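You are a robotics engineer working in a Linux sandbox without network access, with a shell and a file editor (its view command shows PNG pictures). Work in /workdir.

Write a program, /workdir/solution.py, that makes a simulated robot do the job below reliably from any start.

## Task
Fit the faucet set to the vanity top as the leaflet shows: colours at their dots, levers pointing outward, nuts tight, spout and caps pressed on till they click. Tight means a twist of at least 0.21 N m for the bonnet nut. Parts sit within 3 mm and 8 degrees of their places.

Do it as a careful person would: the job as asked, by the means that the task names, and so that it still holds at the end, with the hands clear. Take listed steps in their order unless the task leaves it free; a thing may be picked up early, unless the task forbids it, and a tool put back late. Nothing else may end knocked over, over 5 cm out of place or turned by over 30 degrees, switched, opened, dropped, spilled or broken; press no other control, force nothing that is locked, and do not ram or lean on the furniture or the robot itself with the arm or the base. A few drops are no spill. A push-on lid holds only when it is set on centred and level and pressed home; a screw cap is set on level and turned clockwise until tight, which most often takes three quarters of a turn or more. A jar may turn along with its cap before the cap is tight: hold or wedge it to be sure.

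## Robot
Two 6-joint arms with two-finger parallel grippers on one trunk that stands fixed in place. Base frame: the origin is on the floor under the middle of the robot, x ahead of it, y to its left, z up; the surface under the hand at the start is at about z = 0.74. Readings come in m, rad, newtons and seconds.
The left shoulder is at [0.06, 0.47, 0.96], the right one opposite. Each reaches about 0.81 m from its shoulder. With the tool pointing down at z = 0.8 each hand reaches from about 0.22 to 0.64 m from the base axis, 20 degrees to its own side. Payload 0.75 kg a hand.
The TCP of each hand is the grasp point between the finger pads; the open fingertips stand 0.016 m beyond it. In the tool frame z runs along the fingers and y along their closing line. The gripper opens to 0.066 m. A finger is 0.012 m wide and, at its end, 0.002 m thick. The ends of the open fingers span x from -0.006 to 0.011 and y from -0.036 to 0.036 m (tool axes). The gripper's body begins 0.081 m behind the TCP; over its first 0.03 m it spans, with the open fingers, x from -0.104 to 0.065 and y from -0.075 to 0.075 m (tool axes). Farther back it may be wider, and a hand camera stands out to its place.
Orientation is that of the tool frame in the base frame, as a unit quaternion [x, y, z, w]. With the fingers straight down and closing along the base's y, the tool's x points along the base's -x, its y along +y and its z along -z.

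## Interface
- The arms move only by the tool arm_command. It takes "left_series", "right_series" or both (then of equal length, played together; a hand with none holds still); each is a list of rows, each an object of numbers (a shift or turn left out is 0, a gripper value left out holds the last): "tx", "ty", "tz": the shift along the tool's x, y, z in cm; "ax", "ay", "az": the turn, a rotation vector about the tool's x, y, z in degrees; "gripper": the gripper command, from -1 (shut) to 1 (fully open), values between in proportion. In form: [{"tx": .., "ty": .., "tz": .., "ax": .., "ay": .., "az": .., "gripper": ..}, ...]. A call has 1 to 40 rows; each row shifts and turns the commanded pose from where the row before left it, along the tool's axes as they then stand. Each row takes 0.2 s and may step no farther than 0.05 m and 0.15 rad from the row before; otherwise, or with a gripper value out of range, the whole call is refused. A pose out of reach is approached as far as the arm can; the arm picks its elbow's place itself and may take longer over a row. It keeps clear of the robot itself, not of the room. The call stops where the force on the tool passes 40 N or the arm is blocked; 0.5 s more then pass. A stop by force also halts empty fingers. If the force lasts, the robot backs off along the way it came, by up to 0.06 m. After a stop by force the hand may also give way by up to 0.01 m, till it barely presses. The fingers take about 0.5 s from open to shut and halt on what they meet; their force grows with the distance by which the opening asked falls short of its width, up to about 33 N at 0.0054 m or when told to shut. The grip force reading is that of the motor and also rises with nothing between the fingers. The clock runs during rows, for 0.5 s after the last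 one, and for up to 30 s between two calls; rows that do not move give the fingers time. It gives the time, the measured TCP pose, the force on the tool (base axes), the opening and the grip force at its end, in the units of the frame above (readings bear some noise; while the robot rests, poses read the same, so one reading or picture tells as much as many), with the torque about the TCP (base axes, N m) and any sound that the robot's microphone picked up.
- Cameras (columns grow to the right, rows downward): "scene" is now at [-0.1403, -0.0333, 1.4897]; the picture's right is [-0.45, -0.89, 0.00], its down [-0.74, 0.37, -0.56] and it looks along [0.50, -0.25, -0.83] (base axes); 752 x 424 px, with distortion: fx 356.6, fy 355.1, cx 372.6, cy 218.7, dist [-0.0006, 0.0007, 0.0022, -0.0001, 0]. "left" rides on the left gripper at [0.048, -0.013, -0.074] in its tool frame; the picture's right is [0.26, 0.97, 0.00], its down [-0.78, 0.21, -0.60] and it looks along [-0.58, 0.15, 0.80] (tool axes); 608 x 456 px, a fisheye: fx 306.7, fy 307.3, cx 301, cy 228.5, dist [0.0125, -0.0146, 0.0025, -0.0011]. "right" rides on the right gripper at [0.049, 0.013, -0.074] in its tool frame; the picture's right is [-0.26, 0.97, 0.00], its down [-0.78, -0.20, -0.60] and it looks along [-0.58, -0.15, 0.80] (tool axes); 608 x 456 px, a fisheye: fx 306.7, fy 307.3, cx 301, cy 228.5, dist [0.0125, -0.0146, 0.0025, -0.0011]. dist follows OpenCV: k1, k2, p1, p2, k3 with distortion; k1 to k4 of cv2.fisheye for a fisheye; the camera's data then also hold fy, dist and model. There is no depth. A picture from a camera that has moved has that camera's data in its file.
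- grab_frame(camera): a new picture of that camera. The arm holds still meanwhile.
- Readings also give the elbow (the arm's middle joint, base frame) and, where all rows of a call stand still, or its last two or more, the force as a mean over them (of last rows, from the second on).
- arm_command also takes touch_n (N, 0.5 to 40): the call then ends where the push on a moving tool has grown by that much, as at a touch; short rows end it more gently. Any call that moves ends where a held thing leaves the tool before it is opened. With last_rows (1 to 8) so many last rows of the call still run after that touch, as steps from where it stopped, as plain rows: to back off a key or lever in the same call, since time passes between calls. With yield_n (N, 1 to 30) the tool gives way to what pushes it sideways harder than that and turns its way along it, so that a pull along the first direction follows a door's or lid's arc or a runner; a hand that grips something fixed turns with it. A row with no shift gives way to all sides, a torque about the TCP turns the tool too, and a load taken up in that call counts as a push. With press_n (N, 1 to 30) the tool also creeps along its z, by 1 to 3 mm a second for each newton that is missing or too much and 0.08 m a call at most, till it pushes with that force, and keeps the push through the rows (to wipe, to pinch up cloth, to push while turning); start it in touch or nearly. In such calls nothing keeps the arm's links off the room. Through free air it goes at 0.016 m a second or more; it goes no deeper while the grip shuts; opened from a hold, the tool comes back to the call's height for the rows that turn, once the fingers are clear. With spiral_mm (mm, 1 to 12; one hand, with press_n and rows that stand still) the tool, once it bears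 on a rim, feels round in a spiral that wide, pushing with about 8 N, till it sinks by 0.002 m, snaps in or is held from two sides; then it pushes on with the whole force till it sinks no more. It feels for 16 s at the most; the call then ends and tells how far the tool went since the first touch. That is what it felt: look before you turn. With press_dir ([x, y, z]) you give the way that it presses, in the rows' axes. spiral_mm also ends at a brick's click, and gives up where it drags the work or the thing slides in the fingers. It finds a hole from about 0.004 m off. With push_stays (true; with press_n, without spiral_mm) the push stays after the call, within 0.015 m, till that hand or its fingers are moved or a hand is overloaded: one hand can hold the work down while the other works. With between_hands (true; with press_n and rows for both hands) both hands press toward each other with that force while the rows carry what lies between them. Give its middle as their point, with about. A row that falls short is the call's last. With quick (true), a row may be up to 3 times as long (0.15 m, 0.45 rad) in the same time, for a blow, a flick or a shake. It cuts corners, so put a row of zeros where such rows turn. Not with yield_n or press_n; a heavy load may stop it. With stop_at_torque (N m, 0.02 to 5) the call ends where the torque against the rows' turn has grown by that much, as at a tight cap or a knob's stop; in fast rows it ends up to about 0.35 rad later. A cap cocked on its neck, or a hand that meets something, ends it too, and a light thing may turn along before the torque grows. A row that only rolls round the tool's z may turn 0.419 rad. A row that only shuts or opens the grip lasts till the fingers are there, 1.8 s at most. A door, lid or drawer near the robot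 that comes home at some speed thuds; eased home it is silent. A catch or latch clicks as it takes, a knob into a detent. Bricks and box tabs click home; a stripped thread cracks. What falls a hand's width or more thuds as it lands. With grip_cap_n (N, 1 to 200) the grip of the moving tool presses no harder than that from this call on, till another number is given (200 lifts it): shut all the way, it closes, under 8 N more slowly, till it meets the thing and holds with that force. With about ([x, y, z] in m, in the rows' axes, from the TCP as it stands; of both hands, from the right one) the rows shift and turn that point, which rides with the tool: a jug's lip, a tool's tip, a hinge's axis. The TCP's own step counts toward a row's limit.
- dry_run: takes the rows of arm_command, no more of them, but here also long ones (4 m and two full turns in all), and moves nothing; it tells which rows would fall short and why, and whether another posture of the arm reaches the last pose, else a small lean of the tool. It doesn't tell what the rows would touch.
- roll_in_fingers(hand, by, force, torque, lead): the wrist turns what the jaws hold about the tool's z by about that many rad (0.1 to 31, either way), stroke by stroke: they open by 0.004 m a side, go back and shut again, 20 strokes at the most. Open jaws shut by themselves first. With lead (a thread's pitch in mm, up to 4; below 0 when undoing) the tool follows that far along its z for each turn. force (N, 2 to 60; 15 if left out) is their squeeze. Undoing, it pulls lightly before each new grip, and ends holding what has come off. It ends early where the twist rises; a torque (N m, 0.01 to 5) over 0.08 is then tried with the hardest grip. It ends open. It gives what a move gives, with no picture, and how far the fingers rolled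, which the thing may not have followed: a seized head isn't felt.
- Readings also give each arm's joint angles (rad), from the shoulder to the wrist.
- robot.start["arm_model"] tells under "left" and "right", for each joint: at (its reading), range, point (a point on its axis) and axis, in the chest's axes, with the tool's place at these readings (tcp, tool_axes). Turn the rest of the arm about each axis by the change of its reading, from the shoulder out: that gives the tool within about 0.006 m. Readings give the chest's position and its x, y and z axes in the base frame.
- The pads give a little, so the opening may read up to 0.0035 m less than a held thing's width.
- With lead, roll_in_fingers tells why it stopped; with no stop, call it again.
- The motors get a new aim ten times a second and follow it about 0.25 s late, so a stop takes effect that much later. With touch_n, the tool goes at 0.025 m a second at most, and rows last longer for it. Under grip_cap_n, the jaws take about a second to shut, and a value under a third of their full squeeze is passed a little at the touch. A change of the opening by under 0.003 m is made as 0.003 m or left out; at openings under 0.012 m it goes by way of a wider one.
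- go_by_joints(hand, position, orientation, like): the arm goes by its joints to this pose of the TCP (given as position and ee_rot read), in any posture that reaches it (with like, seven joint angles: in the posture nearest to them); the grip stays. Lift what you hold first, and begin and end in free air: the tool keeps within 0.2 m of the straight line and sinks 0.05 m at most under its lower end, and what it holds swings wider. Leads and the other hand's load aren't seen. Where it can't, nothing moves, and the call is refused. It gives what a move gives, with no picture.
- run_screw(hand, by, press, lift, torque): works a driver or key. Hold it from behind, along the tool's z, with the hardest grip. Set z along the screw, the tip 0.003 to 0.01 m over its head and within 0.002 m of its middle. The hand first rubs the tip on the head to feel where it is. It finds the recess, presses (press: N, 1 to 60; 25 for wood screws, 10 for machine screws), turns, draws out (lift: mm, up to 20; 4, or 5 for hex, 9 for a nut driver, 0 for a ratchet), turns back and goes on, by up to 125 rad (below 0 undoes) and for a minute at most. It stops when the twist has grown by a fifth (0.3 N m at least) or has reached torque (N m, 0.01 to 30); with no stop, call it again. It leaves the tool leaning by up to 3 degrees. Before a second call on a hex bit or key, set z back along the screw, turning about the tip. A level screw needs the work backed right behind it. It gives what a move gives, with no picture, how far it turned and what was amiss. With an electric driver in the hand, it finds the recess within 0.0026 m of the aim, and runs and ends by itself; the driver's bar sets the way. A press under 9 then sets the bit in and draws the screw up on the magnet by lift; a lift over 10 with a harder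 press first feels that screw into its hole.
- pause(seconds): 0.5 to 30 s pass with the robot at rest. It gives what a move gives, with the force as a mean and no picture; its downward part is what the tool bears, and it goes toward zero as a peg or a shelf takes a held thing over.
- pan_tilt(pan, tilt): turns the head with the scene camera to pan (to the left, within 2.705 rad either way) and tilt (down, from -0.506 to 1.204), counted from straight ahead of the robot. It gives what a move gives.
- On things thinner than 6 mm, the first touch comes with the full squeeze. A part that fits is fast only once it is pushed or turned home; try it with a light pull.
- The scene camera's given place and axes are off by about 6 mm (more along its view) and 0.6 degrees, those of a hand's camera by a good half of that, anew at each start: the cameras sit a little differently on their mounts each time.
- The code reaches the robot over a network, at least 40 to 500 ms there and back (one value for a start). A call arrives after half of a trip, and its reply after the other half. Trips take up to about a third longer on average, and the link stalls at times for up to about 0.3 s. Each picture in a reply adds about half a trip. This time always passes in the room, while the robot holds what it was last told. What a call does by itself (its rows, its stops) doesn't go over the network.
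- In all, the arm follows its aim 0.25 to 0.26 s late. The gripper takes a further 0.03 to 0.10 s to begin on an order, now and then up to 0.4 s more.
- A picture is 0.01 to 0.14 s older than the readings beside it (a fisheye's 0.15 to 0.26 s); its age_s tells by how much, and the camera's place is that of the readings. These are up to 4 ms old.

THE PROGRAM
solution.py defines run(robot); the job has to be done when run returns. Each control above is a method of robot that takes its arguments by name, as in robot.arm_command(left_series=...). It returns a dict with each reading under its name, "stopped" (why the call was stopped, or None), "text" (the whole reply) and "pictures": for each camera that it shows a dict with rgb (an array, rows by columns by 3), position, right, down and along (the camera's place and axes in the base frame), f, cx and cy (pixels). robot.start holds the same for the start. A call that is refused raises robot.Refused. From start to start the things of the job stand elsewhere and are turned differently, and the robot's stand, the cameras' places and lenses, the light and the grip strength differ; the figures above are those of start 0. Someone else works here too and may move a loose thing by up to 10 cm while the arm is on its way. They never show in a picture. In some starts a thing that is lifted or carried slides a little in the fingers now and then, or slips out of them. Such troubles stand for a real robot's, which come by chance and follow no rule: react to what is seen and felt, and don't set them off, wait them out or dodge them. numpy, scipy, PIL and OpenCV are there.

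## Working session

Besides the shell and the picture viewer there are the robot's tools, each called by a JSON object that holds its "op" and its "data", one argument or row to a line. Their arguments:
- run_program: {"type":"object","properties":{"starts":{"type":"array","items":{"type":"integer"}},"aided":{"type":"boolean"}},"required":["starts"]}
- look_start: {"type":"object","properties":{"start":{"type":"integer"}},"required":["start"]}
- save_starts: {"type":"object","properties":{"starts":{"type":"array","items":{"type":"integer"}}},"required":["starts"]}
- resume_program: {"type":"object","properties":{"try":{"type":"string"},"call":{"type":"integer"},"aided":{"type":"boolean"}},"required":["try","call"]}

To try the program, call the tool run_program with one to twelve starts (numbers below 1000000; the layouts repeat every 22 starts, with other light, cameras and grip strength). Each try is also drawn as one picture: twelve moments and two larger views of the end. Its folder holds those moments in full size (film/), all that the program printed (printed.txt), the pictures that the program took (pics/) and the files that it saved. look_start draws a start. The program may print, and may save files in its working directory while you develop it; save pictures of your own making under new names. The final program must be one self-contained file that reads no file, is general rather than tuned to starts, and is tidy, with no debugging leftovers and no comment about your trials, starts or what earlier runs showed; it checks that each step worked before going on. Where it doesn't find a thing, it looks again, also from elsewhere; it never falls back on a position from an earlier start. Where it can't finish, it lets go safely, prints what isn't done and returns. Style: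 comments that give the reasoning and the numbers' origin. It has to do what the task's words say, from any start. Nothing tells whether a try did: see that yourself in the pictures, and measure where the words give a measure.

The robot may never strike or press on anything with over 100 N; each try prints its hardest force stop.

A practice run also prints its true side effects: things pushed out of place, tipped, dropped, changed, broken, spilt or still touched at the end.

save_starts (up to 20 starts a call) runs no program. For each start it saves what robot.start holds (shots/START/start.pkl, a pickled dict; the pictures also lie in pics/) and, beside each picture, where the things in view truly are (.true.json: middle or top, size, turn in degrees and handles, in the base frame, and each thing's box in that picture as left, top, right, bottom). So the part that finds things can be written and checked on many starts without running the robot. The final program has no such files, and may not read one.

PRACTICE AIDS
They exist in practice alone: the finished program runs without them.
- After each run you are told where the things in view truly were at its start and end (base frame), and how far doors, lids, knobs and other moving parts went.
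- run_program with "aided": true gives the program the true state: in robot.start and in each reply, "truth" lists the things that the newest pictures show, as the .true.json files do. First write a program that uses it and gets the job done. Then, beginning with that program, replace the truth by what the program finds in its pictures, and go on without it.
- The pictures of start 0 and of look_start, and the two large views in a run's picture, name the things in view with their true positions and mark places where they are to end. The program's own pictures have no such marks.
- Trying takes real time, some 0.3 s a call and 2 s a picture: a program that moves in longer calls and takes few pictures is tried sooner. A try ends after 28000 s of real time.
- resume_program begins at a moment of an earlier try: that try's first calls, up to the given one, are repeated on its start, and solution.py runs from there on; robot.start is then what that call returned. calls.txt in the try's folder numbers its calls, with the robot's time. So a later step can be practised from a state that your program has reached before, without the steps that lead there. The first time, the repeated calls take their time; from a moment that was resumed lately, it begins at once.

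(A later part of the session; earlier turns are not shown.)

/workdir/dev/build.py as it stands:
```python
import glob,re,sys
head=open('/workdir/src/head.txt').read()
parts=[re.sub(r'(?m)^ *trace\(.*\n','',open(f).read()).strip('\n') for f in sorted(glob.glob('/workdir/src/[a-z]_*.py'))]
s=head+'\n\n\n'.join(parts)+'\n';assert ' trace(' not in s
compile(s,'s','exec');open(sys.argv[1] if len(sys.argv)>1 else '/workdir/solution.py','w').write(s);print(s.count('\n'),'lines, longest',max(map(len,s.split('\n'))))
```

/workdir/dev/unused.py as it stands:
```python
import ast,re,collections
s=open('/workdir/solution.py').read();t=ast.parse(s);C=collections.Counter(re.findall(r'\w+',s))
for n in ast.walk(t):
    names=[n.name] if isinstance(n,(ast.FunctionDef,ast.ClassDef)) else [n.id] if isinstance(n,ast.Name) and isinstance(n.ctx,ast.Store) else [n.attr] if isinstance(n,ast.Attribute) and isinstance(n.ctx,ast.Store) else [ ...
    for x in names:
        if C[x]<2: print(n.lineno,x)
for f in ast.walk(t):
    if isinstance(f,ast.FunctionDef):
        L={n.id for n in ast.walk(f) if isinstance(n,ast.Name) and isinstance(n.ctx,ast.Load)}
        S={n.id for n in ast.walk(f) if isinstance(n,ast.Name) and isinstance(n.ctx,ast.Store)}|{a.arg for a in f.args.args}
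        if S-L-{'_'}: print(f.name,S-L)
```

```bash
cd /workdir; python3 dev/build.py; cut -c1-220 runs/046_start305/out.txt | tail -32; echo; grep -n "" runs/046_start311/out.txt | cut -c1-240 | tail -62
```

```text
2269 lines, longest 120
37   leaflet (53.3) (169.8 39.8 -85.0) (-15.2)
37 PLAN lift pin (550 36 746) cost (1.7) t30 right g0 tilt 40/0 q (0.8 1.0 0.8 -0.0 0.6 0.1) (0.2 0.2 2.0 0.7 0.4 -1.0) to (517 -353 825)
41   sight lift pin 0.78/1.00 (-0.3 0.6 0.5)
47   ease (-0.5 -0.6 0.3)1 49   shut 12.1 of 13.0 9.5
53   hand 0.72/0.76 (4.6 0.1 8.7) d (1.1 0.1 -0.9) rot (-0.1 -0.2 0.3) w12.1
53   vanity 0.73/0.10 (0.6 0.1 0.8)
57   ease (0.8 -0.0 -0.0)1  62   lower 4 free 0.7 max 1.0 (-0.1 -0.1 30.9)1 (0.8 0.2 30.6)2 (1.0 0.2 30.5)4
62   hand 0.70/0.76 (4.5 0.0 8.8) d (-0.1 -0.0 0.1) rot (0.0 -0.2 -0.0) w12.1
62   vanity 0.75/0.11 (0.4 -0.0 0.6)
66   ease (1.0 -0.0 0.0)0  71   lower 4 free 0.1 max 2.7 (-0.5 0.5 30.4)1 (0.6 0.8 30.3)2 (2.7 0.4 30.2)3
71   hand 0.74/0.76 (4.8 0.1 8.0) d (0.3 0.1 -0.8) rot (-0.1 -0.1 0.3) w12.1
71   vanity 0.76/0.08 (0.7 0.2 0.6)
75   ease (-0.1 -0.1 0.2)1  80   lower 4 free 0.8 max 2.5 (-0.3 0.4 31.5)0 (0.5 0.6 30.8)2 (2.2 1.3 30.6)3
80   hand 0.75/0.76 (4.2 0.0 8.7) d (-0.6 -0.1 0.7) rot (0.1 -0.3 -0.1) w12.1
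80   vanity 0.75/0.08 (0.6 0.2 0.5)
84   ease (-1.4 -0.3 -1.3)0  90   lower 5 free 0.4 max 2.8 (1.5 0.5 30.5)1 (2.0 0.9 30.4)2 (2.6 0.9 30.2)5
90   hand 0.73/0.76 (4.5 0.1 7.8) d (0.3 0.1 -0.9) rot (0.2 0.0 -0.5) w12.1
90   vanity 0.74/0.15 (0.4 -0.1 0.5)
94   ease (0.3 -0.6 0.3)1  99   lower 4 free 0.7 max 1.8 (0.4 1.5 31.9)1 (0.4 0.7 30.8)2 (1.8 -0.0 30.5)3
99   hand 0.74/0.76 (4.2 0.1 8.0) d (-0.3 0.0 0.2) rot (-0.4 -0.0 0.9) w12.1
99   vanity 0.73/0.12 (0.6 -0.2 0.5)
103   ease (0.6 -0.2 0.8)1  114   lower 12 free 0.7 max 2.5 (0.4 -0.6 1.6)1 (0.6 -0.3 0.6)1 (2.5 -0.2 0.4)3
120   vanity 0.67/0.64 (0.4 -0.5 0.4)
120   sight lift pin 0.63/1.00 (0.4 -0.4 -0.3)
120   sits (0.4 0.2 -0.3) (-0.7 0.1 0.0)
120   done lift pin | pin (517 -350 869) t0 y-73.0

53:311   vanity 0.52/1.00 (-0.3 0.0 0.2)
54:313   vanity 0.00/0.00 (0.0 0.0 0.0)
55:313   hunt handle bell 0.00/0.66(510 112 763 0) 0.00/0.65(509 112 763 0) 0.00/0.64(509 112 763 0)
56:313   sight handle bell 0.74/1.00 (-0.6 1.2 0.7)
57:313   sight handle bell 0.72/1.00 (1.0 -1.1 0.5)
58:313   sight handle bell 0.69/1.00 (-0.3 -0.4 -0.0)
59:313 PLAN handle bell (509 112 740) cost (1.9) t70 left g0 tilt 8/0 q (-0.6 0.9 1.0 -0.1 1.1 0.1) (-1.0 0.9 1.2 -0.1 1.0 0.0) to (358 2 740)
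60:316   sight handle bell 0.64/1.00 (0.1 -0.3 0.4)
61:322   ease (-0.4 0.2 -0.9)2 324   shut 42.1 of 42.5 10.7
62:327   hand 0.68/0.84 (2.7 -0.1 11.1) d (-0.8 -0.1 2.0) rot (-0.9 2.2 0.4) w41.2
63:327   vanity 0.48/0.47 (-0.1 -0.0 -0.4)
64:331   ease (-0.9 0.4 0.4)1  336   lower 3 free 1.0 max 1.1 (-0.9 0.4 4.4)1 (-0.3 1.0 0.5)1 (-0.2 0.8 0.4)5
65:336 PLAN handle bell (358 3 740) cost (0.3) t73 right g0 tilt 8/0 q (1.0 0.9 1.2 -0.1 0.9 0.0) (0.6 0.7 1.3 -0.1 1.1 0.1) to (528 -196 833)
66:340   sight handle bell 0.65/1.00 (-0.2 0.5 0.1)
67:346   ease (-0.6 0.1 0.6)2 348   shut 41.0 of 42.5 12.5
68:351   hand 0.74/0.88 (6.9 -0.2 15.1) d (1.4 -0.2 4.2) rot (0.3 1.2 -0.1) w39.9
69:351   vanity 0.66/0.63 (0.1 0.1 0.1)
70:353   ease (-1.4 -0.3 -1.1)-2  369   lower 17 free -1.6 max 1.4 (-0.0 -0.0 2.0)1 (0.2 0.2 0.1)1 (0.8 0.1 -1.0)5
71:375   vanity 0.57/0.59 (-0.2 -0.1 -0.2)
72:375   sight handle bell 0.73/1.00 (0.9 0.7 -1.2)
73:375   sits (1.1 0.7 -1.2) (-0.3 0.8 0.0)
74:375   done handle bell | cartridge (527 -199 867) t0 y-105.0; bell (528 -198 856) t0 y-135.0; ring (528 -198 829) t0 y-60.0; nut (528 -199 853) t0 y-93.0
75:375 PLAN lever (611 -614 758) cost (0.7) t75 right g0 tilt 8/0 q (-0.2 0.9 1.0 -0.1 1.1 1.2) (0.5 0.7 1.1 0.1 1.3 -1.0) to (528 -196 879)
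76:378   sight lever 0.27/1.00 (-8.9 -3.4 0.8)
77:378   FAIL the lever is not where it was
78:Trying again, as the lever is not where it was.
79:380   vanity 0.00/0.00 (0.0 -0.0 0.0)
80:382   vanity 0.00/0.00 (0.0 -0.0 0.0)
81:384   vanity 0.00/0.00 (0.0 -0.0 0.0)
82:384   sight peg board 0.91/1.00 (-0.9 -0.0 0.2)
83:384   sight peg board 0.75/0.92 (0.0 -0.1 0.0)
84:384   sight peg board 0.84/1.00 (-0.3 0.1 -0.2)
85:386   vanity 0.00/0.00 (0.0 -0.0 0.0)
86:388   vanity 0.96/0.04 (-0.0 -0.2 0.0)
87:390   vanity 0.00/0.00 (0.0 -0.0 0.0)
88:390   hunt lever 0.00/0.65(607 -649 763 6) 0.00/0.65(604 -650 763 6) 0.00/0.65(607 -650 766 2)
89:392   vanity 0.00/0.00 (0.0 -0.0 0.0)
90:394   vanity 0.00/0.00 (0.0 -0.0 0.0)
91:396   vanity 0.00/0.00 (0.0 -0.0 0.0)
92:396   hunt lever 0.00/0.63(603 -651 765 2) 0.00/0.63(607 -650 766 2) 0.00/0.63(607 -649 763 6)
93:396   sight lever 0.60/1.00 (-0.3 0.3 1.2)
94:396   sight lever 0.58/1.00 (0.4 -0.8 -1.4)
95:396   sight lever 0.51/1.00 (0.3 0.4 0.1)
96:396 PLAN lever (597 -620 758) cost (1.0) t206 right g0 tilt -8/0 q (-0.2 0.9 1.1 -0.2 1.1 -1.9) (0.5 0.6 1.2 0.1 1.2 2.1) to (528 -196 879)
97:399   sight lever 0.65/0.92 (-0.4 -0.5 3.1)
98:405   ease (-0.1 0.5 -1.4)2 407   shut 22.9 of 23.6 18.7
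99:412   hand 0.72/0.70 (4.3 -0.3 11.7) d (-0.0 -0.3 2.1) rot (-0.1 0.8 -0.3) w22.9
100:412   vanity 0.71/0.63 (0.1 0.2 0.3)
101:417   ease (-0.6 -0.4 -1.8)0  426   lower 10 free 0.2 max 1.1 (0.7 -0.8 4.1)1 (0.6 -0.7 1.2)1 (0.6 -0.8 -1.2)3
102:432   vanity 0.73/0.60 (-0.3 0.2 -0.1)
103:432   sight lever 0.56/1.00 (-0.3 -1.5 -0.3)
104:432   sits (-0.4 -0.9 -1.9) (0.3 3.0 0.3)
105:432   done lever | cartridge (527 -199 867) t0 y-105.0; bell (528 -198 856) t0 y-135.0; lever (527 -168 886) t3 y90.0; ring (528 -198 829) t0 y-60.0; nut (528 -199 853) t0 y-93.0
106:432 PLAN red cap (291 -669 740) cost (0.4) t219 right g0 tilt 0/0 q (-0.7 0.3 2.3 -0.0 0.5 -0.1) (0.6 0.7 0.9 -0.1 1.4 0.1) to (528 -196 896)
107:435   sight red cap 0.68/1.00 (0.7 -1.1 -0.7)
108:441   ease (1.0 -0.7 0.3)1 443   shut 17.4 of 18.0 7.9
109:446   hand 0.80/0.68 (6.0 -0.1 11.2) d (0.8 -0.1 -1.2) rot (-0.0 -0.1 -0.0) w17.4
110:446   vanity 0.70/0.75 (-0.1 0.1 0.2)
111:449   ease (-2.0 0.3 -3.9)-3 (-1.0 0.5 -0.9)0  458   lower 6 free 0.2 max 1.2 (-0.3 -0.3 2.5)0 (0.1 -0.1 0.7)2 (0.4 0.2 -0.2)3
112:466   ease (-1.1 -0.6 0.9)-2  472   lower 7 free -1.8 max 2.2 (-0.3 0.8 2.1)1 (0.4 1.3 0.9)2 (1.3 1.8 0.6)5
113:472   press (-0.0 -0.0 -0.0)5 (0.2 0.1 -0.3)7 (0.3 0.2 -0.6)9 (-0.5 -0.5 -1.1)12 
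114:477   done red cap | cartridge (527 -198 867) t0 y-105.0; bell (528 -198 856) t0 y-135.0; lever (527 -168 887) t1 y90.0; ring (528 -198 829) t0 y-60.0; nut (528 -199 853) t0 y-93.0; cap (528 -198 902) t0 y-10.0
```

```bash
cd /workdir; python3 dev/build.py; python3 dev/unused.py; python3 -c "import solution; print('imports')"; grep -n "trace\|open(.*['\"]\|pickle\|truth" solution.py | head; cmp solution.py dev/built_2205.py && echo same; rm -rf dev/src_047; cp -r src dev/src_047
```

```text
2269 lines, longest 120
2258 run
59 __call__
62 __matmul__
outline {'eye', 'spacing'}
outline {'spacing'}
imports
1337:        shape, unsure = self.exposed(thing), np.sqrt(np.trace(doubt[:3, :3]))
same
```

{"op": "run_program", "data": {
  "starts": [312,313,314,315,316,317,318,319,320,321]
}}

```text
start 312: the program ran to its end; ended at 2409 s after 1245 calls; force stops 1, the hardest at 40 N; side effects: fs ring2 on the floor; picture: runs/047_start312/film.png
truly, at the start (base frame, m): red-banded cartridge middle [0.618, 0.078, 0.782], turned -120.0 degrees; handle bell middle [0.523, 0.13, 0.763], turned -76.0 degrees; faucet lever middle [0.65, -0.556, 0.766], turned -86.0 degrees; blue-banded cartridge middle [0.677, 0.182, 0.782], turned -120.0 degrees; handle bell middle [0.531, -0.5, 0.763], turned -96.0 degrees; faucet lever middle [0.73, -0.551, 0.766], turned -86.0 degrees; base ring middle [0.441, -0.012, 0.744], turned -81.0 degrees; base ring middle [0.454, -0.503, 0.744], turned -94.0 degrees; base ring middle [0.429, 0.091, 0.744], turned -55.0 degrees; seal sleeve middle [0.339, 0.084, 0.749], turned -113.0 degrees; lift pin middle [0.648, 0.13, 0.79], turned -120.0 degrees; drain stopper middle [0.471, -0.634, 0.762], turned -106.0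 degrees; bonnet nut middle [0.517, 0.005, 0.749], turned -90.0 degrees; red index cap middle [0.366, -0.527, 0.747], turned -84.0 degrees; bonnet nut middle [0.386, -0.48, 0.749], turned -76.0 degrees; blue index cap middle [0.445, 0.19, 0.747], turned -64.0 degrees
truly, at the end (base frame, m): handle bell middle [0.578, -0.148, 0.856], turned -168.0 degrees; faucet lever middle [0.578, -0.119, 0.887], turned 90.0 degrees; handle bell middle [0.579, -0.352, 0.856], turned 98.0 degrees; faucet lever middle [0.577, -0.382, 0.887], turned -94.0 degrees; base ring middle [0.579, -0.148, 0.829], turned -95.0 degrees; base ring middle [0.579, -0.352, 0.829], turned -170.0 degrees; base ring middle [0.321, 0.147, 0.004], turned -85.0 degrees; lift pin middle [0.618, -0.25, 0.869], turned 106.0 degrees; drain stopper middle [0.461, -0.25, 0.77], turned -61.0 degrees; red index cap middle [0.578, -0.149, 0.902], turned -114.0 degrees; blue index cap middle [0.579, -0.352, 0.902], turned -132.0 degrees; faucet spout middle [0.54, -0.25, 0.904], turned -89.0 degrees
Trying again, as the handle bell is not where it was.
Trying again, as the right hand was stopped: stopped in row 7 (right hand): the force on the tool passed its limit at 40 N (the readings are from after the stop); the commanded pose is now the measured one.
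The faucet set is fitted.

start 313: the program ran to its end; ended at 2455 s after 1204 calls; force stops 0; side effects: none; picture: runs/047_start313/film.png
truly, at the start (base frame, m): red-banded cartridge middle [0.525, 0.124, 0.782], turned -81.0 degrees; handle bell middle [0.414, 0.229, 0.763], turned -95.0 degrees; faucet lever middle [0.524, -0.441, 0.766], turned -85.0 degrees; blue-banded cartridge middle [0.506, 0.243, 0.782], turned -81.0 degrees; handle bell middle [0.433, -0.549, 0.763], turned -111.0 degrees; faucet lever middle [0.604, -0.434, 0.766], turned -85.0 degrees; base ring middle [0.333, 0.094, 0.744], turned -87.0 degrees; base ring middle [0.267, -0.453, 0.744], turned -95.0 degrees; base ring middle [0.272, 0.241, 0.744], turned -90.0 degrees; seal sleeve middle [0.24, 0.108, 0.749], turned -125.0 degrees; lift pin middle [0.515, 0.184, 0.79], turned -81.0 degrees; drain stopper middle [0.332, -0.623, 0.762], turned -112.0 degrees; bonnet nut middle [0.399, 0.138, 0.749], turned -59.0 degrees; red index cap middle [0.36, -0.536, 0.747], turned -65.0 degrees; blue index cap middle [0.313, 0.168, 0.747], turned -110.0 degrees; leaflet middle [0.686, -0.061, 0.873], turned -94.0 degrees
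truly, at the end (base frame, m): handle bell middle [0.478, -0.048, 0.856], turned -140.0 degrees; faucet lever middle [0.479, -0.018, 0.887], turned 89.0 degrees; handle bell middle [0.478, -0.253, 0.856], turned -36.0 degrees; faucet lever middle [0.478, -0.282, 0.887], turned -89.0 degrees; base ring middle [0.479, -0.048, 0.829], turned -70.0 degrees; base ring middle [0.478, -0.252, 0.829], turned -20.0 degrees; base ring middle [0.478, -0.151, 0.829], turned -135.0 degrees; lift pin middle [0.517, -0.15, 0.869], turned -46.0 degrees; drain stopper middle [0.36, -0.15, 0.77], turned -52.0 degrees; red index cap middle [0.478, -0.049, 0.902], turned -81.0 degrees; blue index cap middle [0.478, -0.252, 0.902], turned -156.0 degrees; faucet spout middle [0.44, -0.15, 0.904], turned -89.0 degrees; peg board middle [0.566, -0.477, 0.766], turned -85.0 degrees
The faucet set is fitted.

start 314: the program ran to its end; ended at 1694 s after 961 calls; force stops 0; side effects: none; picture: runs/047_start314/film.png
truly, at the start (base frame, m): red-banded cartridge middle [0.563, 0.031, 0.782], turned -67.0 degrees; handle bell middle [0.412, 0.129, 0.763], turned -85.0 degrees; faucet lever middle [0.479, -0.512, 0.766], turned -102.0 degrees; blue-banded cartridge middle [0.517, 0.141, 0.782], turned -67.0 degrees; handle bell middle [0.348, -0.618, 0.763], turned -107.0 degrees; faucet lever middle [0.557, -0.528, 0.766], turned -102.0 degrees; base ring middle [0.327, 0.053, 0.744], turned -107.0 degrees; base ring middle [0.296, -0.53, 0.744], turned -92.0 degrees; base ring middle [0.312, 0.144, 0.744], turned -90.0 degrees; seal sleeve middle [0.247, 0.024, 0.749], turned -93.0 degrees; lift pin middle [0.54, 0.086, 0.79], turned -67.0 degrees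; drain stopper middle [0.333, -0.716, 0.762], turned -95.0 degrees; bonnet nut middle [0.423, -0.003, 0.749], turned -126.0 degrees; red index cap middle [0.241, -0.636, 0.747], turned -75.0 degrees; blue index cap middle [0.426, 0.056, 0.747], turned -62.0 degrees; faucet spout middle [0.499, -0.618, 0.829], turned -102.0 degrees
truly, at the end (base frame, m): red-banded cartridge middle [0.477, -0.149, 0.867], turned -5.0 degrees; handle bell middle [0.478, -0.149, 0.856], turned -100.0 degrees; faucet lever middle [0.477, -0.119, 0.887], turned 90.0 degrees; blue-banded cartridge middle [0.478, -0.351, 0.867], turned -152.0 degrees; handle bell middle [0.478, -0.351, 0.856], turned -47.0 degrees; faucet lever middle [0.478, -0.381, 0.887], turned -89.0 degrees; base ring middle [0.477, -0.148, 0.829], turned -123.0 degrees; base ring middle [0.478, -0.352, 0.829], turned -18.0 degrees; base ring middle [0.478, -0.249, 0.829], turned -135.0 degrees; seal sleeve middle [0.479, -0.25, 0.839], turned -153.0 degrees; lift pin middle [0.517, -0.249, 0.869], turned -3.0 degrees; drain stopper middle [0.36, -0.25, 0.77], turned -20.0 degrees; bonnet nut middle [0.478, -0.148, 0.853], turned -7.0 degrees; red index cap middle [0.477, -0.149, 0.902], turned 45.0 degrees; bonnet nut middle [0.478, -0.352, 0.853], turned 31.0 degrees; blue index cap middle [0.478, -0.351, 0.902], turned -108.0 degrees
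Trying again, as the seal sleeve is not where it was.
The faucet set is fitted.

start 315: the program ran to its end; ended at 2217 s after 1230 calls; force stops 0; side effects: none; picture: runs/047_start315/film.png
truly, at the start (base frame, m): red-banded cartridge middle [0.609, 0.134, 0.782], turned -88.0 degrees; handle bell middle [0.415, 0.198, 0.763], turned -107.0 degrees; faucet lever middle [0.498, -0.487, 0.766], turned -92.0 degrees; blue-banded cartridge middle [0.604, 0.254, 0.782], turned -88.0 degrees; handle bell middle [0.371, -0.517, 0.763], turned -102.0 degrees; faucet lever middle [0.577, -0.49, 0.766], turned -92.0 degrees; base ring middle [0.313, 0.112, 0.744], turned -79.0 degrees; base ring middle [0.256, -0.413, 0.744], turned -109.0 degrees; base ring middle [0.321, 0.266, 0.744], turned -108.0 degrees; seal sleeve middle [0.24, 0.153, 0.749], turned -74.0 degrees; lift pin middle [0.607, 0.194, 0.79], turned -88.0 degrees; drain stopper middle [0.417, -0.6, 0.762], turned -65.0 degrees; bonnet nut middle [0.491, 0.168, 0.749], turned -78.0 degrees; red index cap middle [0.328, -0.448, 0.747], turned -58.0 degrees; bonnet nut middle [0.409, -0.403, 0.749], turned -101.0 degrees; blue index cap middle [0.407, 0.271, 0.747], turned -79.0 degrees
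truly, at the end (base frame, m): handle bell middle [0.478, -0.048, 0.856], turned -151.0 degrees; faucet lever middle [0.478, -0.019, 0.887], turned 90.0 degrees; handle bell middle [0.478, -0.252, 0.856], turned -74.0 degrees; faucet lever middle [0.477, -0.282, 0.887], turned -90.0 degrees; base ring middle [0.479, -0.048, 0.829], turned -62.0 degrees; base ring middle [0.479, -0.251, 0.829], turned -3.0 degrees; base ring middle [0.478, -0.15, 0.829], turned -166.0 degrees; lift pin middle [0.519, -0.15, 0.869], turned -179.0 degrees; drain stopper middle [0.36, -0.15, 0.77], turned -6.0 degrees; red index cap middle [0.478, -0.049, 0.902], turned -89.0 degrees; blue index cap middle [0.477, -0.252, 0.902], turned -138.0 degrees; faucet spout middle [0.44, -0.151, 0.904], turned -89.0 degrees; peg board middle [0.536, -0.528, 0.766], turned -92.0 degrees
Trying again, as the lift pin is not seen in the other hand.
The faucet set is fitted.

start 316: the program ran to its end; ended at 2018 s after 970 calls; force stops 0; side effects: none; picture: runs/047_start316/film.png
truly, at the start (base frame, m): red-banded cartridge middle [0.55, -0.039, 0.782], turned -95.0 degrees; handle bell middle [0.428, 0.101, 0.763], turned -97.0 degrees; faucet lever middle [0.446, -0.621, 0.766], turned -67.0 degrees; blue-banded cartridge middle [0.562, 0.081, 0.782], turned -95.0 degrees; handle bell middle [0.298, -0.667, 0.763], turned -95.0 degrees; faucet lever middle [0.52, -0.59, 0.766], turned -67.0 degrees; base ring middle [0.308, -0.053, 0.744], turned -64.0 degrees; base ring middle [0.265, 0.113, 0.744], turned -115.0 degrees; seal sleeve middle [0.25, 0.034, 0.749], turned -67.0 degrees; lift pin middle [0.556, 0.021, 0.79], turned -95.0 degrees; drain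 stopper middle [0.355, -0.738, 0.762], turned -67.0 degrees; bonnet nut middle [0.368, 0.032, 0.749], turned -115.0 degrees; red index cap middle [0.212, -0.631, 0.747], turned -104.0 degrees; bonnet nut middle [0.339, -0.564, 0.749], turned -111.0 degrees; blue index cap middle [0.449, 0.043, 0.747], turned -58.0 degrees; faucet spout middle [0.523, -0.697, 0.829], turned -67.0 degrees
truly, at the end (base frame, m): handle bell middle [0.429, -0.199, 0.856], turned -128.0 degrees; faucet lever middle [0.427, -0.432, 0.887], turned -90.0 degrees; blue-banded cartridge middle [0.428, -0.402, 0.867], turned -165.0 degrees; handle bell middle [0.428, -0.401, 0.856], turned -34.0 degrees; faucet lever middle [0.428, -0.169, 0.887], turned 90.0 degrees; base ring middle [0.429, -0.198, 0.829], turned -125.0 degrees; base ring middle [0.429, -0.402, 0.829], turned 78.0 degrees; base ring middle [0.429, -0.3, 0.829], turned -174.0 degrees; lift pin middle [0.468, -0.3, 0.869], turned -133.0 degrees; drain stopper middle [0.31, -0.299, 0.77], turned 12.0 degrees; bonnet nut middle [0.428, -0.198, 0.853], turned -152.0 degrees; red index cap middle [0.428, -0.198, 0.902], turned 107.0 degrees; blue index cap middle [0.428, -0.402, 0.902], turned -88.0 degrees; faucet spout middle [0.39, -0.3, 0.904], turned -90.0 degrees; peg board middle [0.497, -0.642, 0.766], turned -67.0 degrees
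Trying again, as the drain stopper was missed.
The faucet set is fitted.

start 317: the program ran to its end; ended at 1910 s after 963 calls; force stops 0; side effects: none; picture: runs/047_start317/film.png
truly, at the start (base frame, m): red-banded cartridge middle [0.546, 0.054, 0.782], turned -83.0 degrees; handle bell middle [0.445, 0.12, 0.763], turned -111.0 degrees; faucet lever middle [0.464, -0.568, 0.766], turned -101.0 degrees; blue-banded cartridge middle [0.531, 0.173, 0.782], turned -83.0 degrees; handle bell middle [0.363, -0.614, 0.763], turned -91.0 degrees; faucet lever middle [0.543, -0.584, 0.766], turned -101.0 degrees; base ring middle [0.278, 0.013, 0.744], turned -126.0 degrees; base ring middle [0.279, -0.569, 0.744], turned -91.0 degrees; base ring middle [0.298, 0.143, 0.744], turned -70.0 degrees; seal sleeve middle [0.363, 0.059, 0.749], turned -67.0 degrees; lift pin middle [0.539, 0.114, 0.79], turned -83.0 degrees; drain stopper middle [0.318, -0.689, 0.762], turned -84.0 degrees; bonnet nut middle [0.463, -0.004, 0.749], turned -79.0 degrees; red index cap middle [0.38, -0.541, 0.747], turned -116.0 degrees; bonnet nut middle [0.274, -0.479, 0.749], turned -76.0 degrees; blue index cap middle [0.38, 0.106, 0.747], turned -114.0 degrees
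truly, at the end (base frame, m): red-banded cartridge middle [0.477, -0.149, 0.867], turned -108.0 degrees; handle bell middle [0.478, -0.148, 0.856], turned -155.0 degrees; faucet lever middle [0.477, -0.119, 0.887], turned 90.0 degrees; blue-banded cartridge middle [0.477, -0.351, 0.867], turned -135.0 degrees; handle bell middle [0.478, -0.351, 0.856], turned -90.0 degrees; faucet lever middle [0.477, -0.382, 0.887], turned -90.0 degrees; base ring middle [0.477, -0.148, 0.829], turned 115.0 degrees; base ring middle [0.478, -0.351, 0.829], turned -47.0 degrees; base ring middle [0.477, -0.25, 0.829], turned -84.0 degrees; seal sleeve middle [0.478, -0.25, 0.839], turned -81.0 degrees; drain stopper middle [0.359, -0.25, 0.77], turned -8.0 degrees; bonnet nut middle [0.478, -0.148, 0.853], turned -108.0 degrees; red index cap middle [0.477, -0.149, 0.902], turned -71.0 degrees; blue index cap middle [0.477, -0.352, 0.902], turned -158.0 degrees; faucet spout middle [0.44, -0.25, 0.904], turned -90.0 degrees; peg board middle [0.492, -0.615, 0.766], turned -100.0 degrees
The faucet set is fitted.

start 318: the program ran to its end; ended at 1831 s after 979 calls; force stops 0; side effects: none; picture: runs/047_start318/film.png
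truly, at the start (base frame, m): red-banded cartridge middle [0.53, -0.006, 0.782], turned -118.0 degrees; handle bell middle [0.414, 0.122, 0.763], turned -62.0 degrees; faucet lever middle [0.483, -0.589, 0.766], turned -81.0 degrees; blue-banded cartridge middle [0.586, 0.1, 0.782], turned -118.0 degrees; handle bell middle [0.381, -0.597, 0.763], turned -77.0 degrees; faucet lever middle [0.562, -0.576, 0.766], turned -81.0 degrees; base ring middle [0.296, -0.003, 0.744], turned -97.0 degrees; base ring middle [0.306, 0.142, 0.744], turned -94.0 degrees; seal sleeve middle [0.276, 0.082, 0.749], turned -100.0 degrees; lift pin middle [0.558, 0.047, 0.79], turned -118.0 degrees; drain stopper middle [0.363, -0.689, 0.762], turned -82.0 degrees; bonnet nut middle [0.407, 0.039, 0.749], turned -101.0 degrees; red index cap middle [0.322, -0.591, 0.747], turned -93.0 degrees; blue index cap middle [0.46, 0.187, 0.747], turned -109.0 degrees; faucet spout middle [0.54, -0.681, 0.829], turned -81.0 degrees; drilled block middle [0.558, 0.047, 0.754], turned -118.0 degrees
truly, at the end (base frame, m): handle bell middle [0.479, -0.148, 0.856], turned -94.0 degrees; faucet lever middle [0.478, -0.381, 0.887], turned -90.0 degrees; handle bell middle [0.478, -0.351, 0.856], turned -33.0 degrees; faucet lever middle [0.478, -0.118, 0.887], turned 91.0 degrees; base ring middle [0.478, -0.148, 0.829], turned 127.0 degrees; base ring middle [0.478, -0.351, 0.829], turned 8.0 degrees; base ring middle [0.478, -0.25, 0.829], turned -138.0 degrees; seal sleeve middle [0.478, -0.25, 0.839], turned -115.0 degrees; lift pin middle [0.517, -0.25, 0.869], turned -150.0 degrees; drain stopper middle [0.361, -0.25, 0.77], turned -6.0 degrees; red index cap middle [0.478, -0.148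, 0.902], turned -33.0 degrees; blue index cap middle [0.478, -0.351, 0.902], turned 178.0 degrees; faucet spout middle [0.44, -0.25, 0.904], turned -90.0 degrees; peg board middle [0.528, -0.621, 0.766], turned -81.0 degrees
The faucet set is fitted.

start 319: the program ran to its end; ended at 1868 s after 980 calls; force stops 0; side effects: none; picture: runs/047_start319/film.png
truly, at the start (base frame, m): red-banded cartridge middle [0.512, -0.014, 0.782], turned -106.0 degrees; handle bell middle [0.406, 0.049, 0.763], turned -90.0 degrees; blue-banded cartridge middle [0.546, 0.101, 0.782], turned -106.0 degrees; handle bell middle [0.307, -0.657, 0.763], turned -97.0 degrees; faucet lever middle [0.526, -0.567, 0.766], turned -84.0 degrees; base ring middle [0.287, -0.063, 0.744], turned -71.0 degrees; base ring middle [0.245, 0.11, 0.744], turned -69.0 degrees; seal sleeve middle [0.283, 0.026, 0.749], turned -99.0 degrees; lift pin middle [0.529, 0.044, 0.79], turned -106.0 degrees; drain stopper middle [0.295, -0.745, 0.762], turned -70.0 degrees; bonnet nut middle [0.431, -0.041, 0.749], turned -96.0 degrees; red index cap middle [0.227, -0.642, 0.747], turned -63.0 degrees; blue index cap middle [0.313, 0.177, 0.747], turned -70.0 degrees; faucet spout middle [0.499, -0.67, 0.829], turned -84.0 degrees; drilled block middle [0.529, 0.044, 0.754], turned -106.0 degrees
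truly, at the end (base frame, m): handle bell middle [0.428, -0.199, 0.856], turned -105.0 degrees; faucet lever middle [0.429, -0.169, 0.887], turned 89.0 degrees; handle bell middle [0.429, -0.401, 0.856], turned -36.0 degrees; faucet lever middle [0.428, -0.431, 0.887], turned -90.0 degrees; base ring middle [0.428, -0.198, 0.829], turned -133.0 degrees; base ring middle [0.429, -0.401, 0.829], turned 141.0 degrees; base ring middle [0.429, -0.3, 0.829], turned -173.0 degrees; seal sleeve middle [0.428, -0.3, 0.839], turned -128.0 degrees; lift pin middle [0.468, -0.3, 0.869], turned -103.0 degrees; drain stopper middle [0.31, -0.301, 0.77], turned 5.0 degrees; red index cap middle [0.428, -0.199, 0.902], turned 42.0 degrees; blue index cap middle [0.428, -0.401, 0.902], turned -128.0 degrees; faucet spout middle [0.39, -0.3, 0.904], turned -90.0 degrees; peg board middle [0.491, -0.61, 0.766], turned -84.0 degrees
The faucet set is fitted.

start 320: the program ran to its end; ended at 1781 s after 908 calls; force stops 0; side effects: none; picture: runs/047_start320/film.png
truly, at the start (base frame, m): red-banded cartridge middle [0.565, -0.164, 0.782], turned -81.0 degrees; handle bell middle [0.446, 0.003, 0.763], turned -108.0 degrees; faucet lever middle [0.477, -0.632, 0.766], turned -86.0 degrees; blue-banded cartridge middle [0.547, -0.045, 0.782], turned -81.0 degrees; handle bell middle [0.38, -0.724, 0.763], turned -94.0 degrees; faucet lever middle [0.557, -0.627, 0.766], turned -86.0 degrees; base ring middle [0.372, -0.09, 0.744], turned -59.0 degrees; base ring middle [0.259, -0.59, 0.744], turned -69.0 degrees; base ring middle [0.33, 0.017, 0.744], turned -67.0 degrees; seal sleeve middle [0.255, -0.048, 0.749], turned -120.0 degrees;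 drain stopper middle [0.425, -0.826, 0.762], turned -75.0 degrees; bonnet nut middle [0.46, -0.103, 0.749], turned -67.0 degrees; red index cap middle [0.249, -0.686, 0.747], turned -78.0 degrees; bonnet nut middle [0.36, -0.633, 0.749], turned -100.0 degrees; blue index cap middle [0.392, 0.117, 0.747], turned -88.0 degrees; faucet spout middle [0.526, -0.729, 0.829], turned -86.0 degrees
truly, at the end (base frame, m): red-banded cartridge middle [0.477, -0.249, 0.867], turned -62.0 degrees; handle bell middle [0.478, -0.248, 0.856], turned -123.0 degrees; faucet lever middle [0.477, -0.219, 0.887], turned 90.0 degrees; blue-banded cartridge middle [0.478, -0.452, 0.867], turned -105.0 degrees; handle bell middle [0.479, -0.452, 0.856], turned -49.0 degrees; faucet lever middle [0.478, -0.482, 0.887], turned -90.0 degrees; base ring middle [0.479, -0.248, 0.829], turned -119.0 degrees; base ring middle [0.479, -0.452, 0.829], turned 6.0 degrees; base ring middle [0.479, -0.35, 0.829], turned -113.0 degrees; seal sleeve middle [0.478, -0.35, 0.839], turned -106.0 degrees; lift pin middle [0.518, -0.35, 0.869], turned -72.0 degrees; drain stopper middle [0.36, -0.35, 0.77], turned -1.0 degrees; bonnet nut middle [0.478, -0.248, 0.853], turned 37.0 degrees; red index cap middle [0.477, -0.249, 0.902], turned -4.0 degrees; blue index cap middle [0.478, -0.452, 0.902], turned -147.0 degrees; faucet spout middle [0.44, -0.35, 0.904], turned -90.0 degrees
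The faucet set is fitted.

start 321: the program ran to its end; ended at 2464 s after 1296 calls; force stops 0; side effects: none; picture: runs/047_start321/film.png
truly, at the start (base frame, m): red-banded cartridge middle [0.541, 0.033, 0.782], turned -116.0 degrees; handle bell middle [0.434, 0.126, 0.763], turned -87.0 degrees; faucet lever middle [0.572, -0.541, 0.766], turned -87.0 degrees; blue-banded cartridge middle [0.594, 0.141, 0.782], turned -116.0 degrees; handle bell middle [0.446, -0.618, 0.763], turned -69.0 degrees; faucet lever middle [0.652, -0.536, 0.766], turned -87.0 degrees; base ring middle [0.367, 0.041, 0.744], turned -112.0 degrees; base ring middle [0.292, 0.151, 0.744], turned -70.0 degrees; seal sleeve middle [0.279, -0.006, 0.749], turned -88.0 degrees; lift pin middle [0.568, 0.087, 0.79], turned -116.0 degrees; drain stopper middle [0.255, -0.674, 0.762], turned -95.0 degrees; bonnet nut middle [0.455, 0.022, 0.749], turned -93.0 degrees; red index cap middle [0.354, -0.631, 0.747], turned -76.0 degrees; bonnet nut middle [0.433, -0.524, 0.749], turned -114.0 degrees; blue index cap middle [0.359, 0.214, 0.747], turned -110.0 degrees; faucet spout middle [0.619, -0.638, 0.829], turned -87.0 degrees
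truly, at the end (base frame, m): handle bell middle [0.478, -0.148, 0.856], turned -93.0 degrees; faucet lever middle [0.478, -0.118, 0.887], turned 90.0 degrees; base ring middle [0.478, -0.148, 0.829], turned -128.0 degrees; base ring middle [0.478, -0.25, 0.829], turned -161.0 degrees; lift pin middle [0.517, -0.251, 0.869], turned -92.0 degrees; drain stopper middle [0.359, -0.25, 0.77], turned -40.0 degrees; faucet spout middle [0.44, -0.251, 0.904], turned -89.0 degrees
Trying again, as the blue cartridge slipped out of the fingers.
Trying again, as the fingers did not get down beside the blue cartridge.
Trying again, as the fingers did not get down beside the blue cartridge.
Trying again, as the fingers did not get down beside the blue cartridge.
Trying again, as the fingers did not get down beside the blue cartridge.
Trying again, as the base ring is not where it was.
Trying again, as the drain stopper slipped out of the fingers.
The faucet set is fitted.
```

View /workdir/runs/047_start321/film.png

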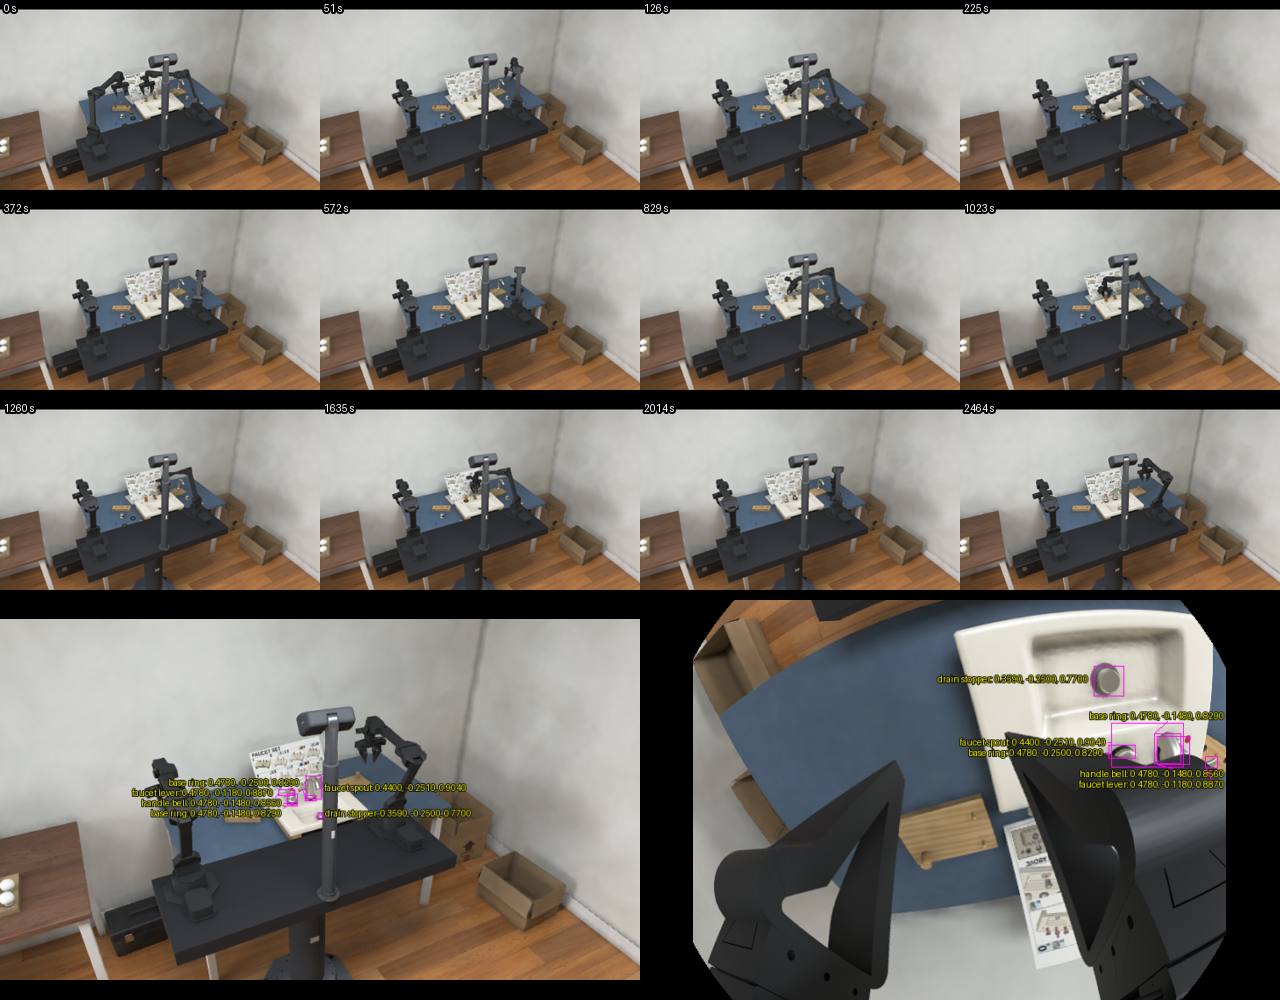

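View /workdir/runs/047_start312/film.png

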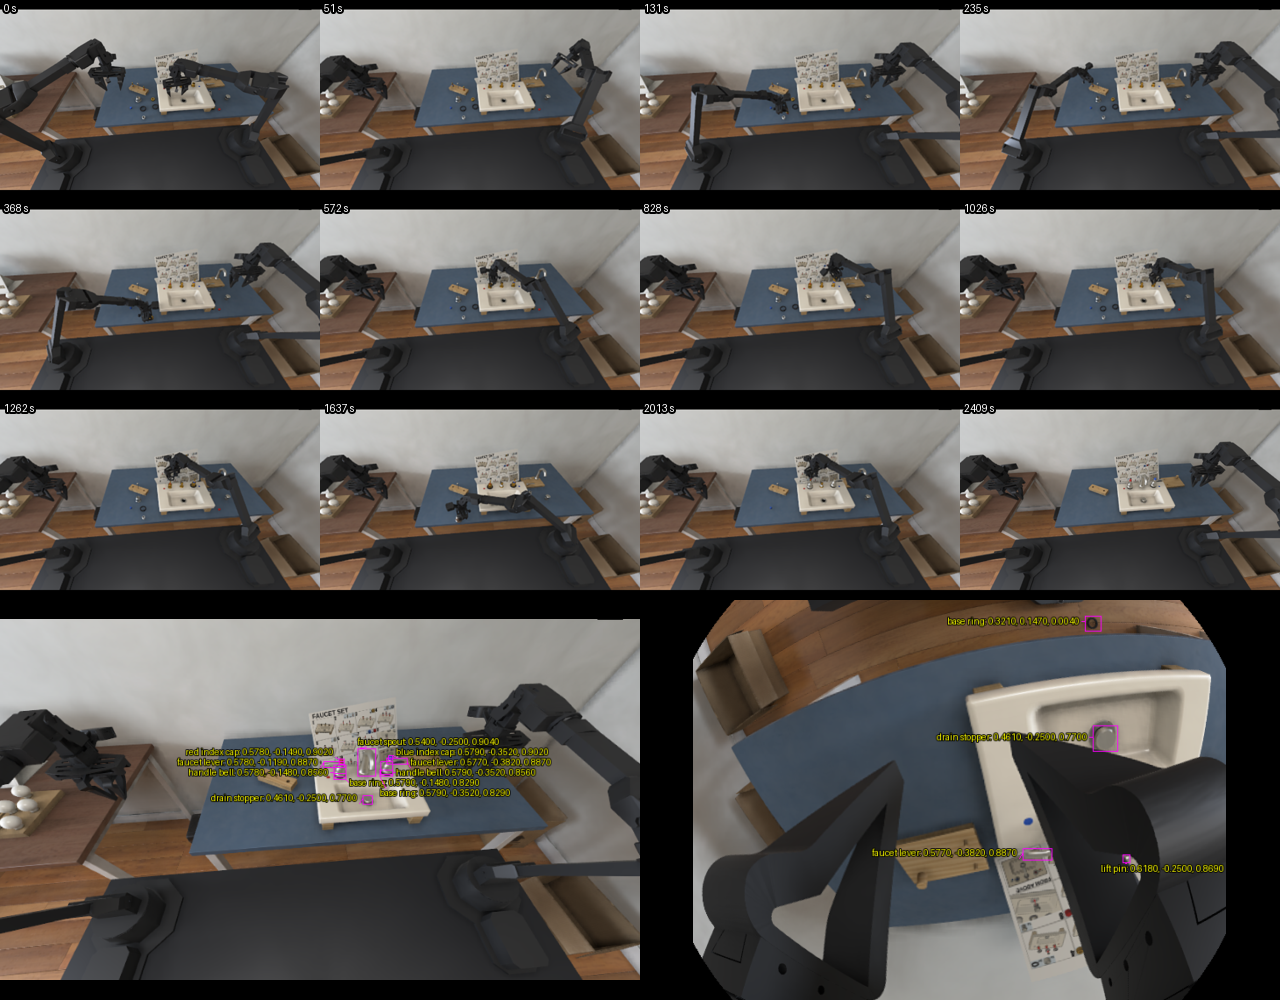

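```bash
cd /workdir; ls runs/047_start312 runs/047_start312/film; ls runs/047_start312/pics | grep png | tr '\n' ' '; head -5 runs/047_start312/calls.txt; cat dev/mp.py
```

```text
runs/047_start312:
calls.txt
film
film.png
pics
printed.txt
solution.py

runs/047_start312/film:
00_0s.png
01_51s.png
02_131s.png
03_235s.png
04_368s.png
05_572s.png
06_828s.png
07_1026s.png
08_1262s.png
09_1637s.png
10_2013s.png
11_2409s.png
000_left.png 000_right.png 000_scene.png 004_right.png 006_right.png 009_right.png 011_right.png 015_left.png 018_left.png 020_left.png 023_left.png 025_left.png 028_left.png 030_left.png 033_left.png 037_right.png 039_right.png 042_right.png 044_right.png 047_right.png 053_left.png 068_left.png 086_right.png 1018_right.png 1021_right.png 1038_right.png 1075_right.png 1078_right.png 107_right.png 1089_right.png 1118_left.png 1129_left.png 1143_right.png 1155_right.png 1175_right.png 1185_right.png 1210_right.png 1214_left.png 1227_left.png 1234_right.png 1248_right.png 1268_right.png 1271_right.png 1285_right.png 133_right.png 138_left.png 152_left.png 168_right.png 180_right.png 201_right.png 206_left.png 218_left.png 234_right.png 246_right.png 275_right.png 443_right.png 448_right.png 459_right.png 487_right.png 611_right.png 614_right.png 625_right.png 652_right.png 656_left.png 668_left.png 683_right.png 695_right.png 722_right.png 726_left.png 738_left.png 753_right.png 765_right.png 791_right.png 794_right.png 806_right.png 831_right.png 833_right.png 837_left.png 848_left.png 864_right.png 868_left.png 870_left.png 872_left.png 874_left.png 876_left.png 878_left.png 882_right.png 894_right.png 920_right.png 923_right.png 934_right.png 960_right.png 963_right.png 975_right.png 989_right.png 999_right.png 1 2.9 s arm_command
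2 5.0 s arm_command
3 5.3 s grab_frame
4 7.3 s arm_command
5 7.5 s grab_frame
import sys,glob,cv2,json,numpy as np
run,a,b=sys.argv[1],int(sys.argv[2]),int(sys.argv[3]);w=int(sys.argv[4]) if len(sys.argv)>4 else 304
F=[f for f in glob.glob(f'/workdir/runs/{run}/pics/*.png') if a<=int(f.split('/')[-1].split('_')[0])<=b and 'scene' not in f]
F.sort(key=lambda f:int(f.split('/')[-1].split('_')[0]));ims=[]
for f in F:
    im=cv2.resize(cv2.imread(f),(w,w*3//4),interpolation=cv2.INTER_AREA);cv2.putText(im,f.split('/')[-1][:-4],(2,12),0,.45,(0,255,255));ims.append(im)
c=max(1,1520//w)
while len(ims)%c: ims.append(ims[0]*0)
cv2.imwrite('/workdir/pics/m1.png',np.vstack([np.hstack(ims[i:i+c]) for i in range(0,len(ims),c)]));print(len(F))
```

```bash
cd /workdir; python3 dev/mp.py 047_start312 722 833 380; cp pics/m1.png pics/m312.png; ls runs/047_start321/pics | grep png | sort -n | tr '\n' ' '; python3 dev/mp.py 047_start321 1040 1400 304; cp pics/m1.png pics/m321.png
```

```text
10
000_left.png 000_right.png 000_scene.png 004_right.png 006_right.png 008_right.png 011_right.png 015_left.png 017_left.png 020_left.png 023_left.png 025_left.png 028_left.png 030_left.png 033_left.png 037_right.png 039_right.png 042_right.png 044_right.png 047_right.png 052_right.png 068_right.png 093_right.png 098_left.png 113_left.png 131_right.png 143_right.png 151_right.png 153_right.png 156_right.png 159_right.png 161_right.png 163_right.png 166_right.png 168_right.png 170_right.png 174_right.png 185_right.png 199_right.png 216_right.png 227_right.png 241_right.png 259_right.png 270_right.png 286_right.png 300_right.png 313_right.png 326_right.png 345_right.png 357_right.png 370_right.png 383_right.png 402_right.png 406_left.png 417_left.png 432_right.png 443_right.png 468_right.png 588_right.png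 591_right.png 602_right.png 625_right.png 740_right.png 743_right.png 754_right.png 781_right.png 783_right.png 786_right.png 803_right.png 830_right.png 832_right.png 836_left.png 838_left.png 840_left.png 842_left.png 844_left.png 846_left.png 849_left.png 852_left.png 863_left.png 876_right.png 888_right.png 915_right.png 918_right.png 930_right.png 953_right.png 956_right.png 968_right.png 993_right.png 996_right.png 1008_right.png 1031_right.png 1034_right.png 1046_right.png 1067_right.png 1070_right.png 1081_right.png 1102_right.png 1105_right.png 1117_right.png 1139_left.png 1150_left.png 1166_right.png 1183_right.png 1204_right.png 1218_right.png 1220_right.png 1222_right.png 1224_right.png 1226_right.png 1228_right.png 1231_right.png 1242_right.png 1262_right.png 1266_left.png 1278_left.png 1286_right.png 1302_right.png 1323_right.png 1326_right.png 1338_right.png 28
```

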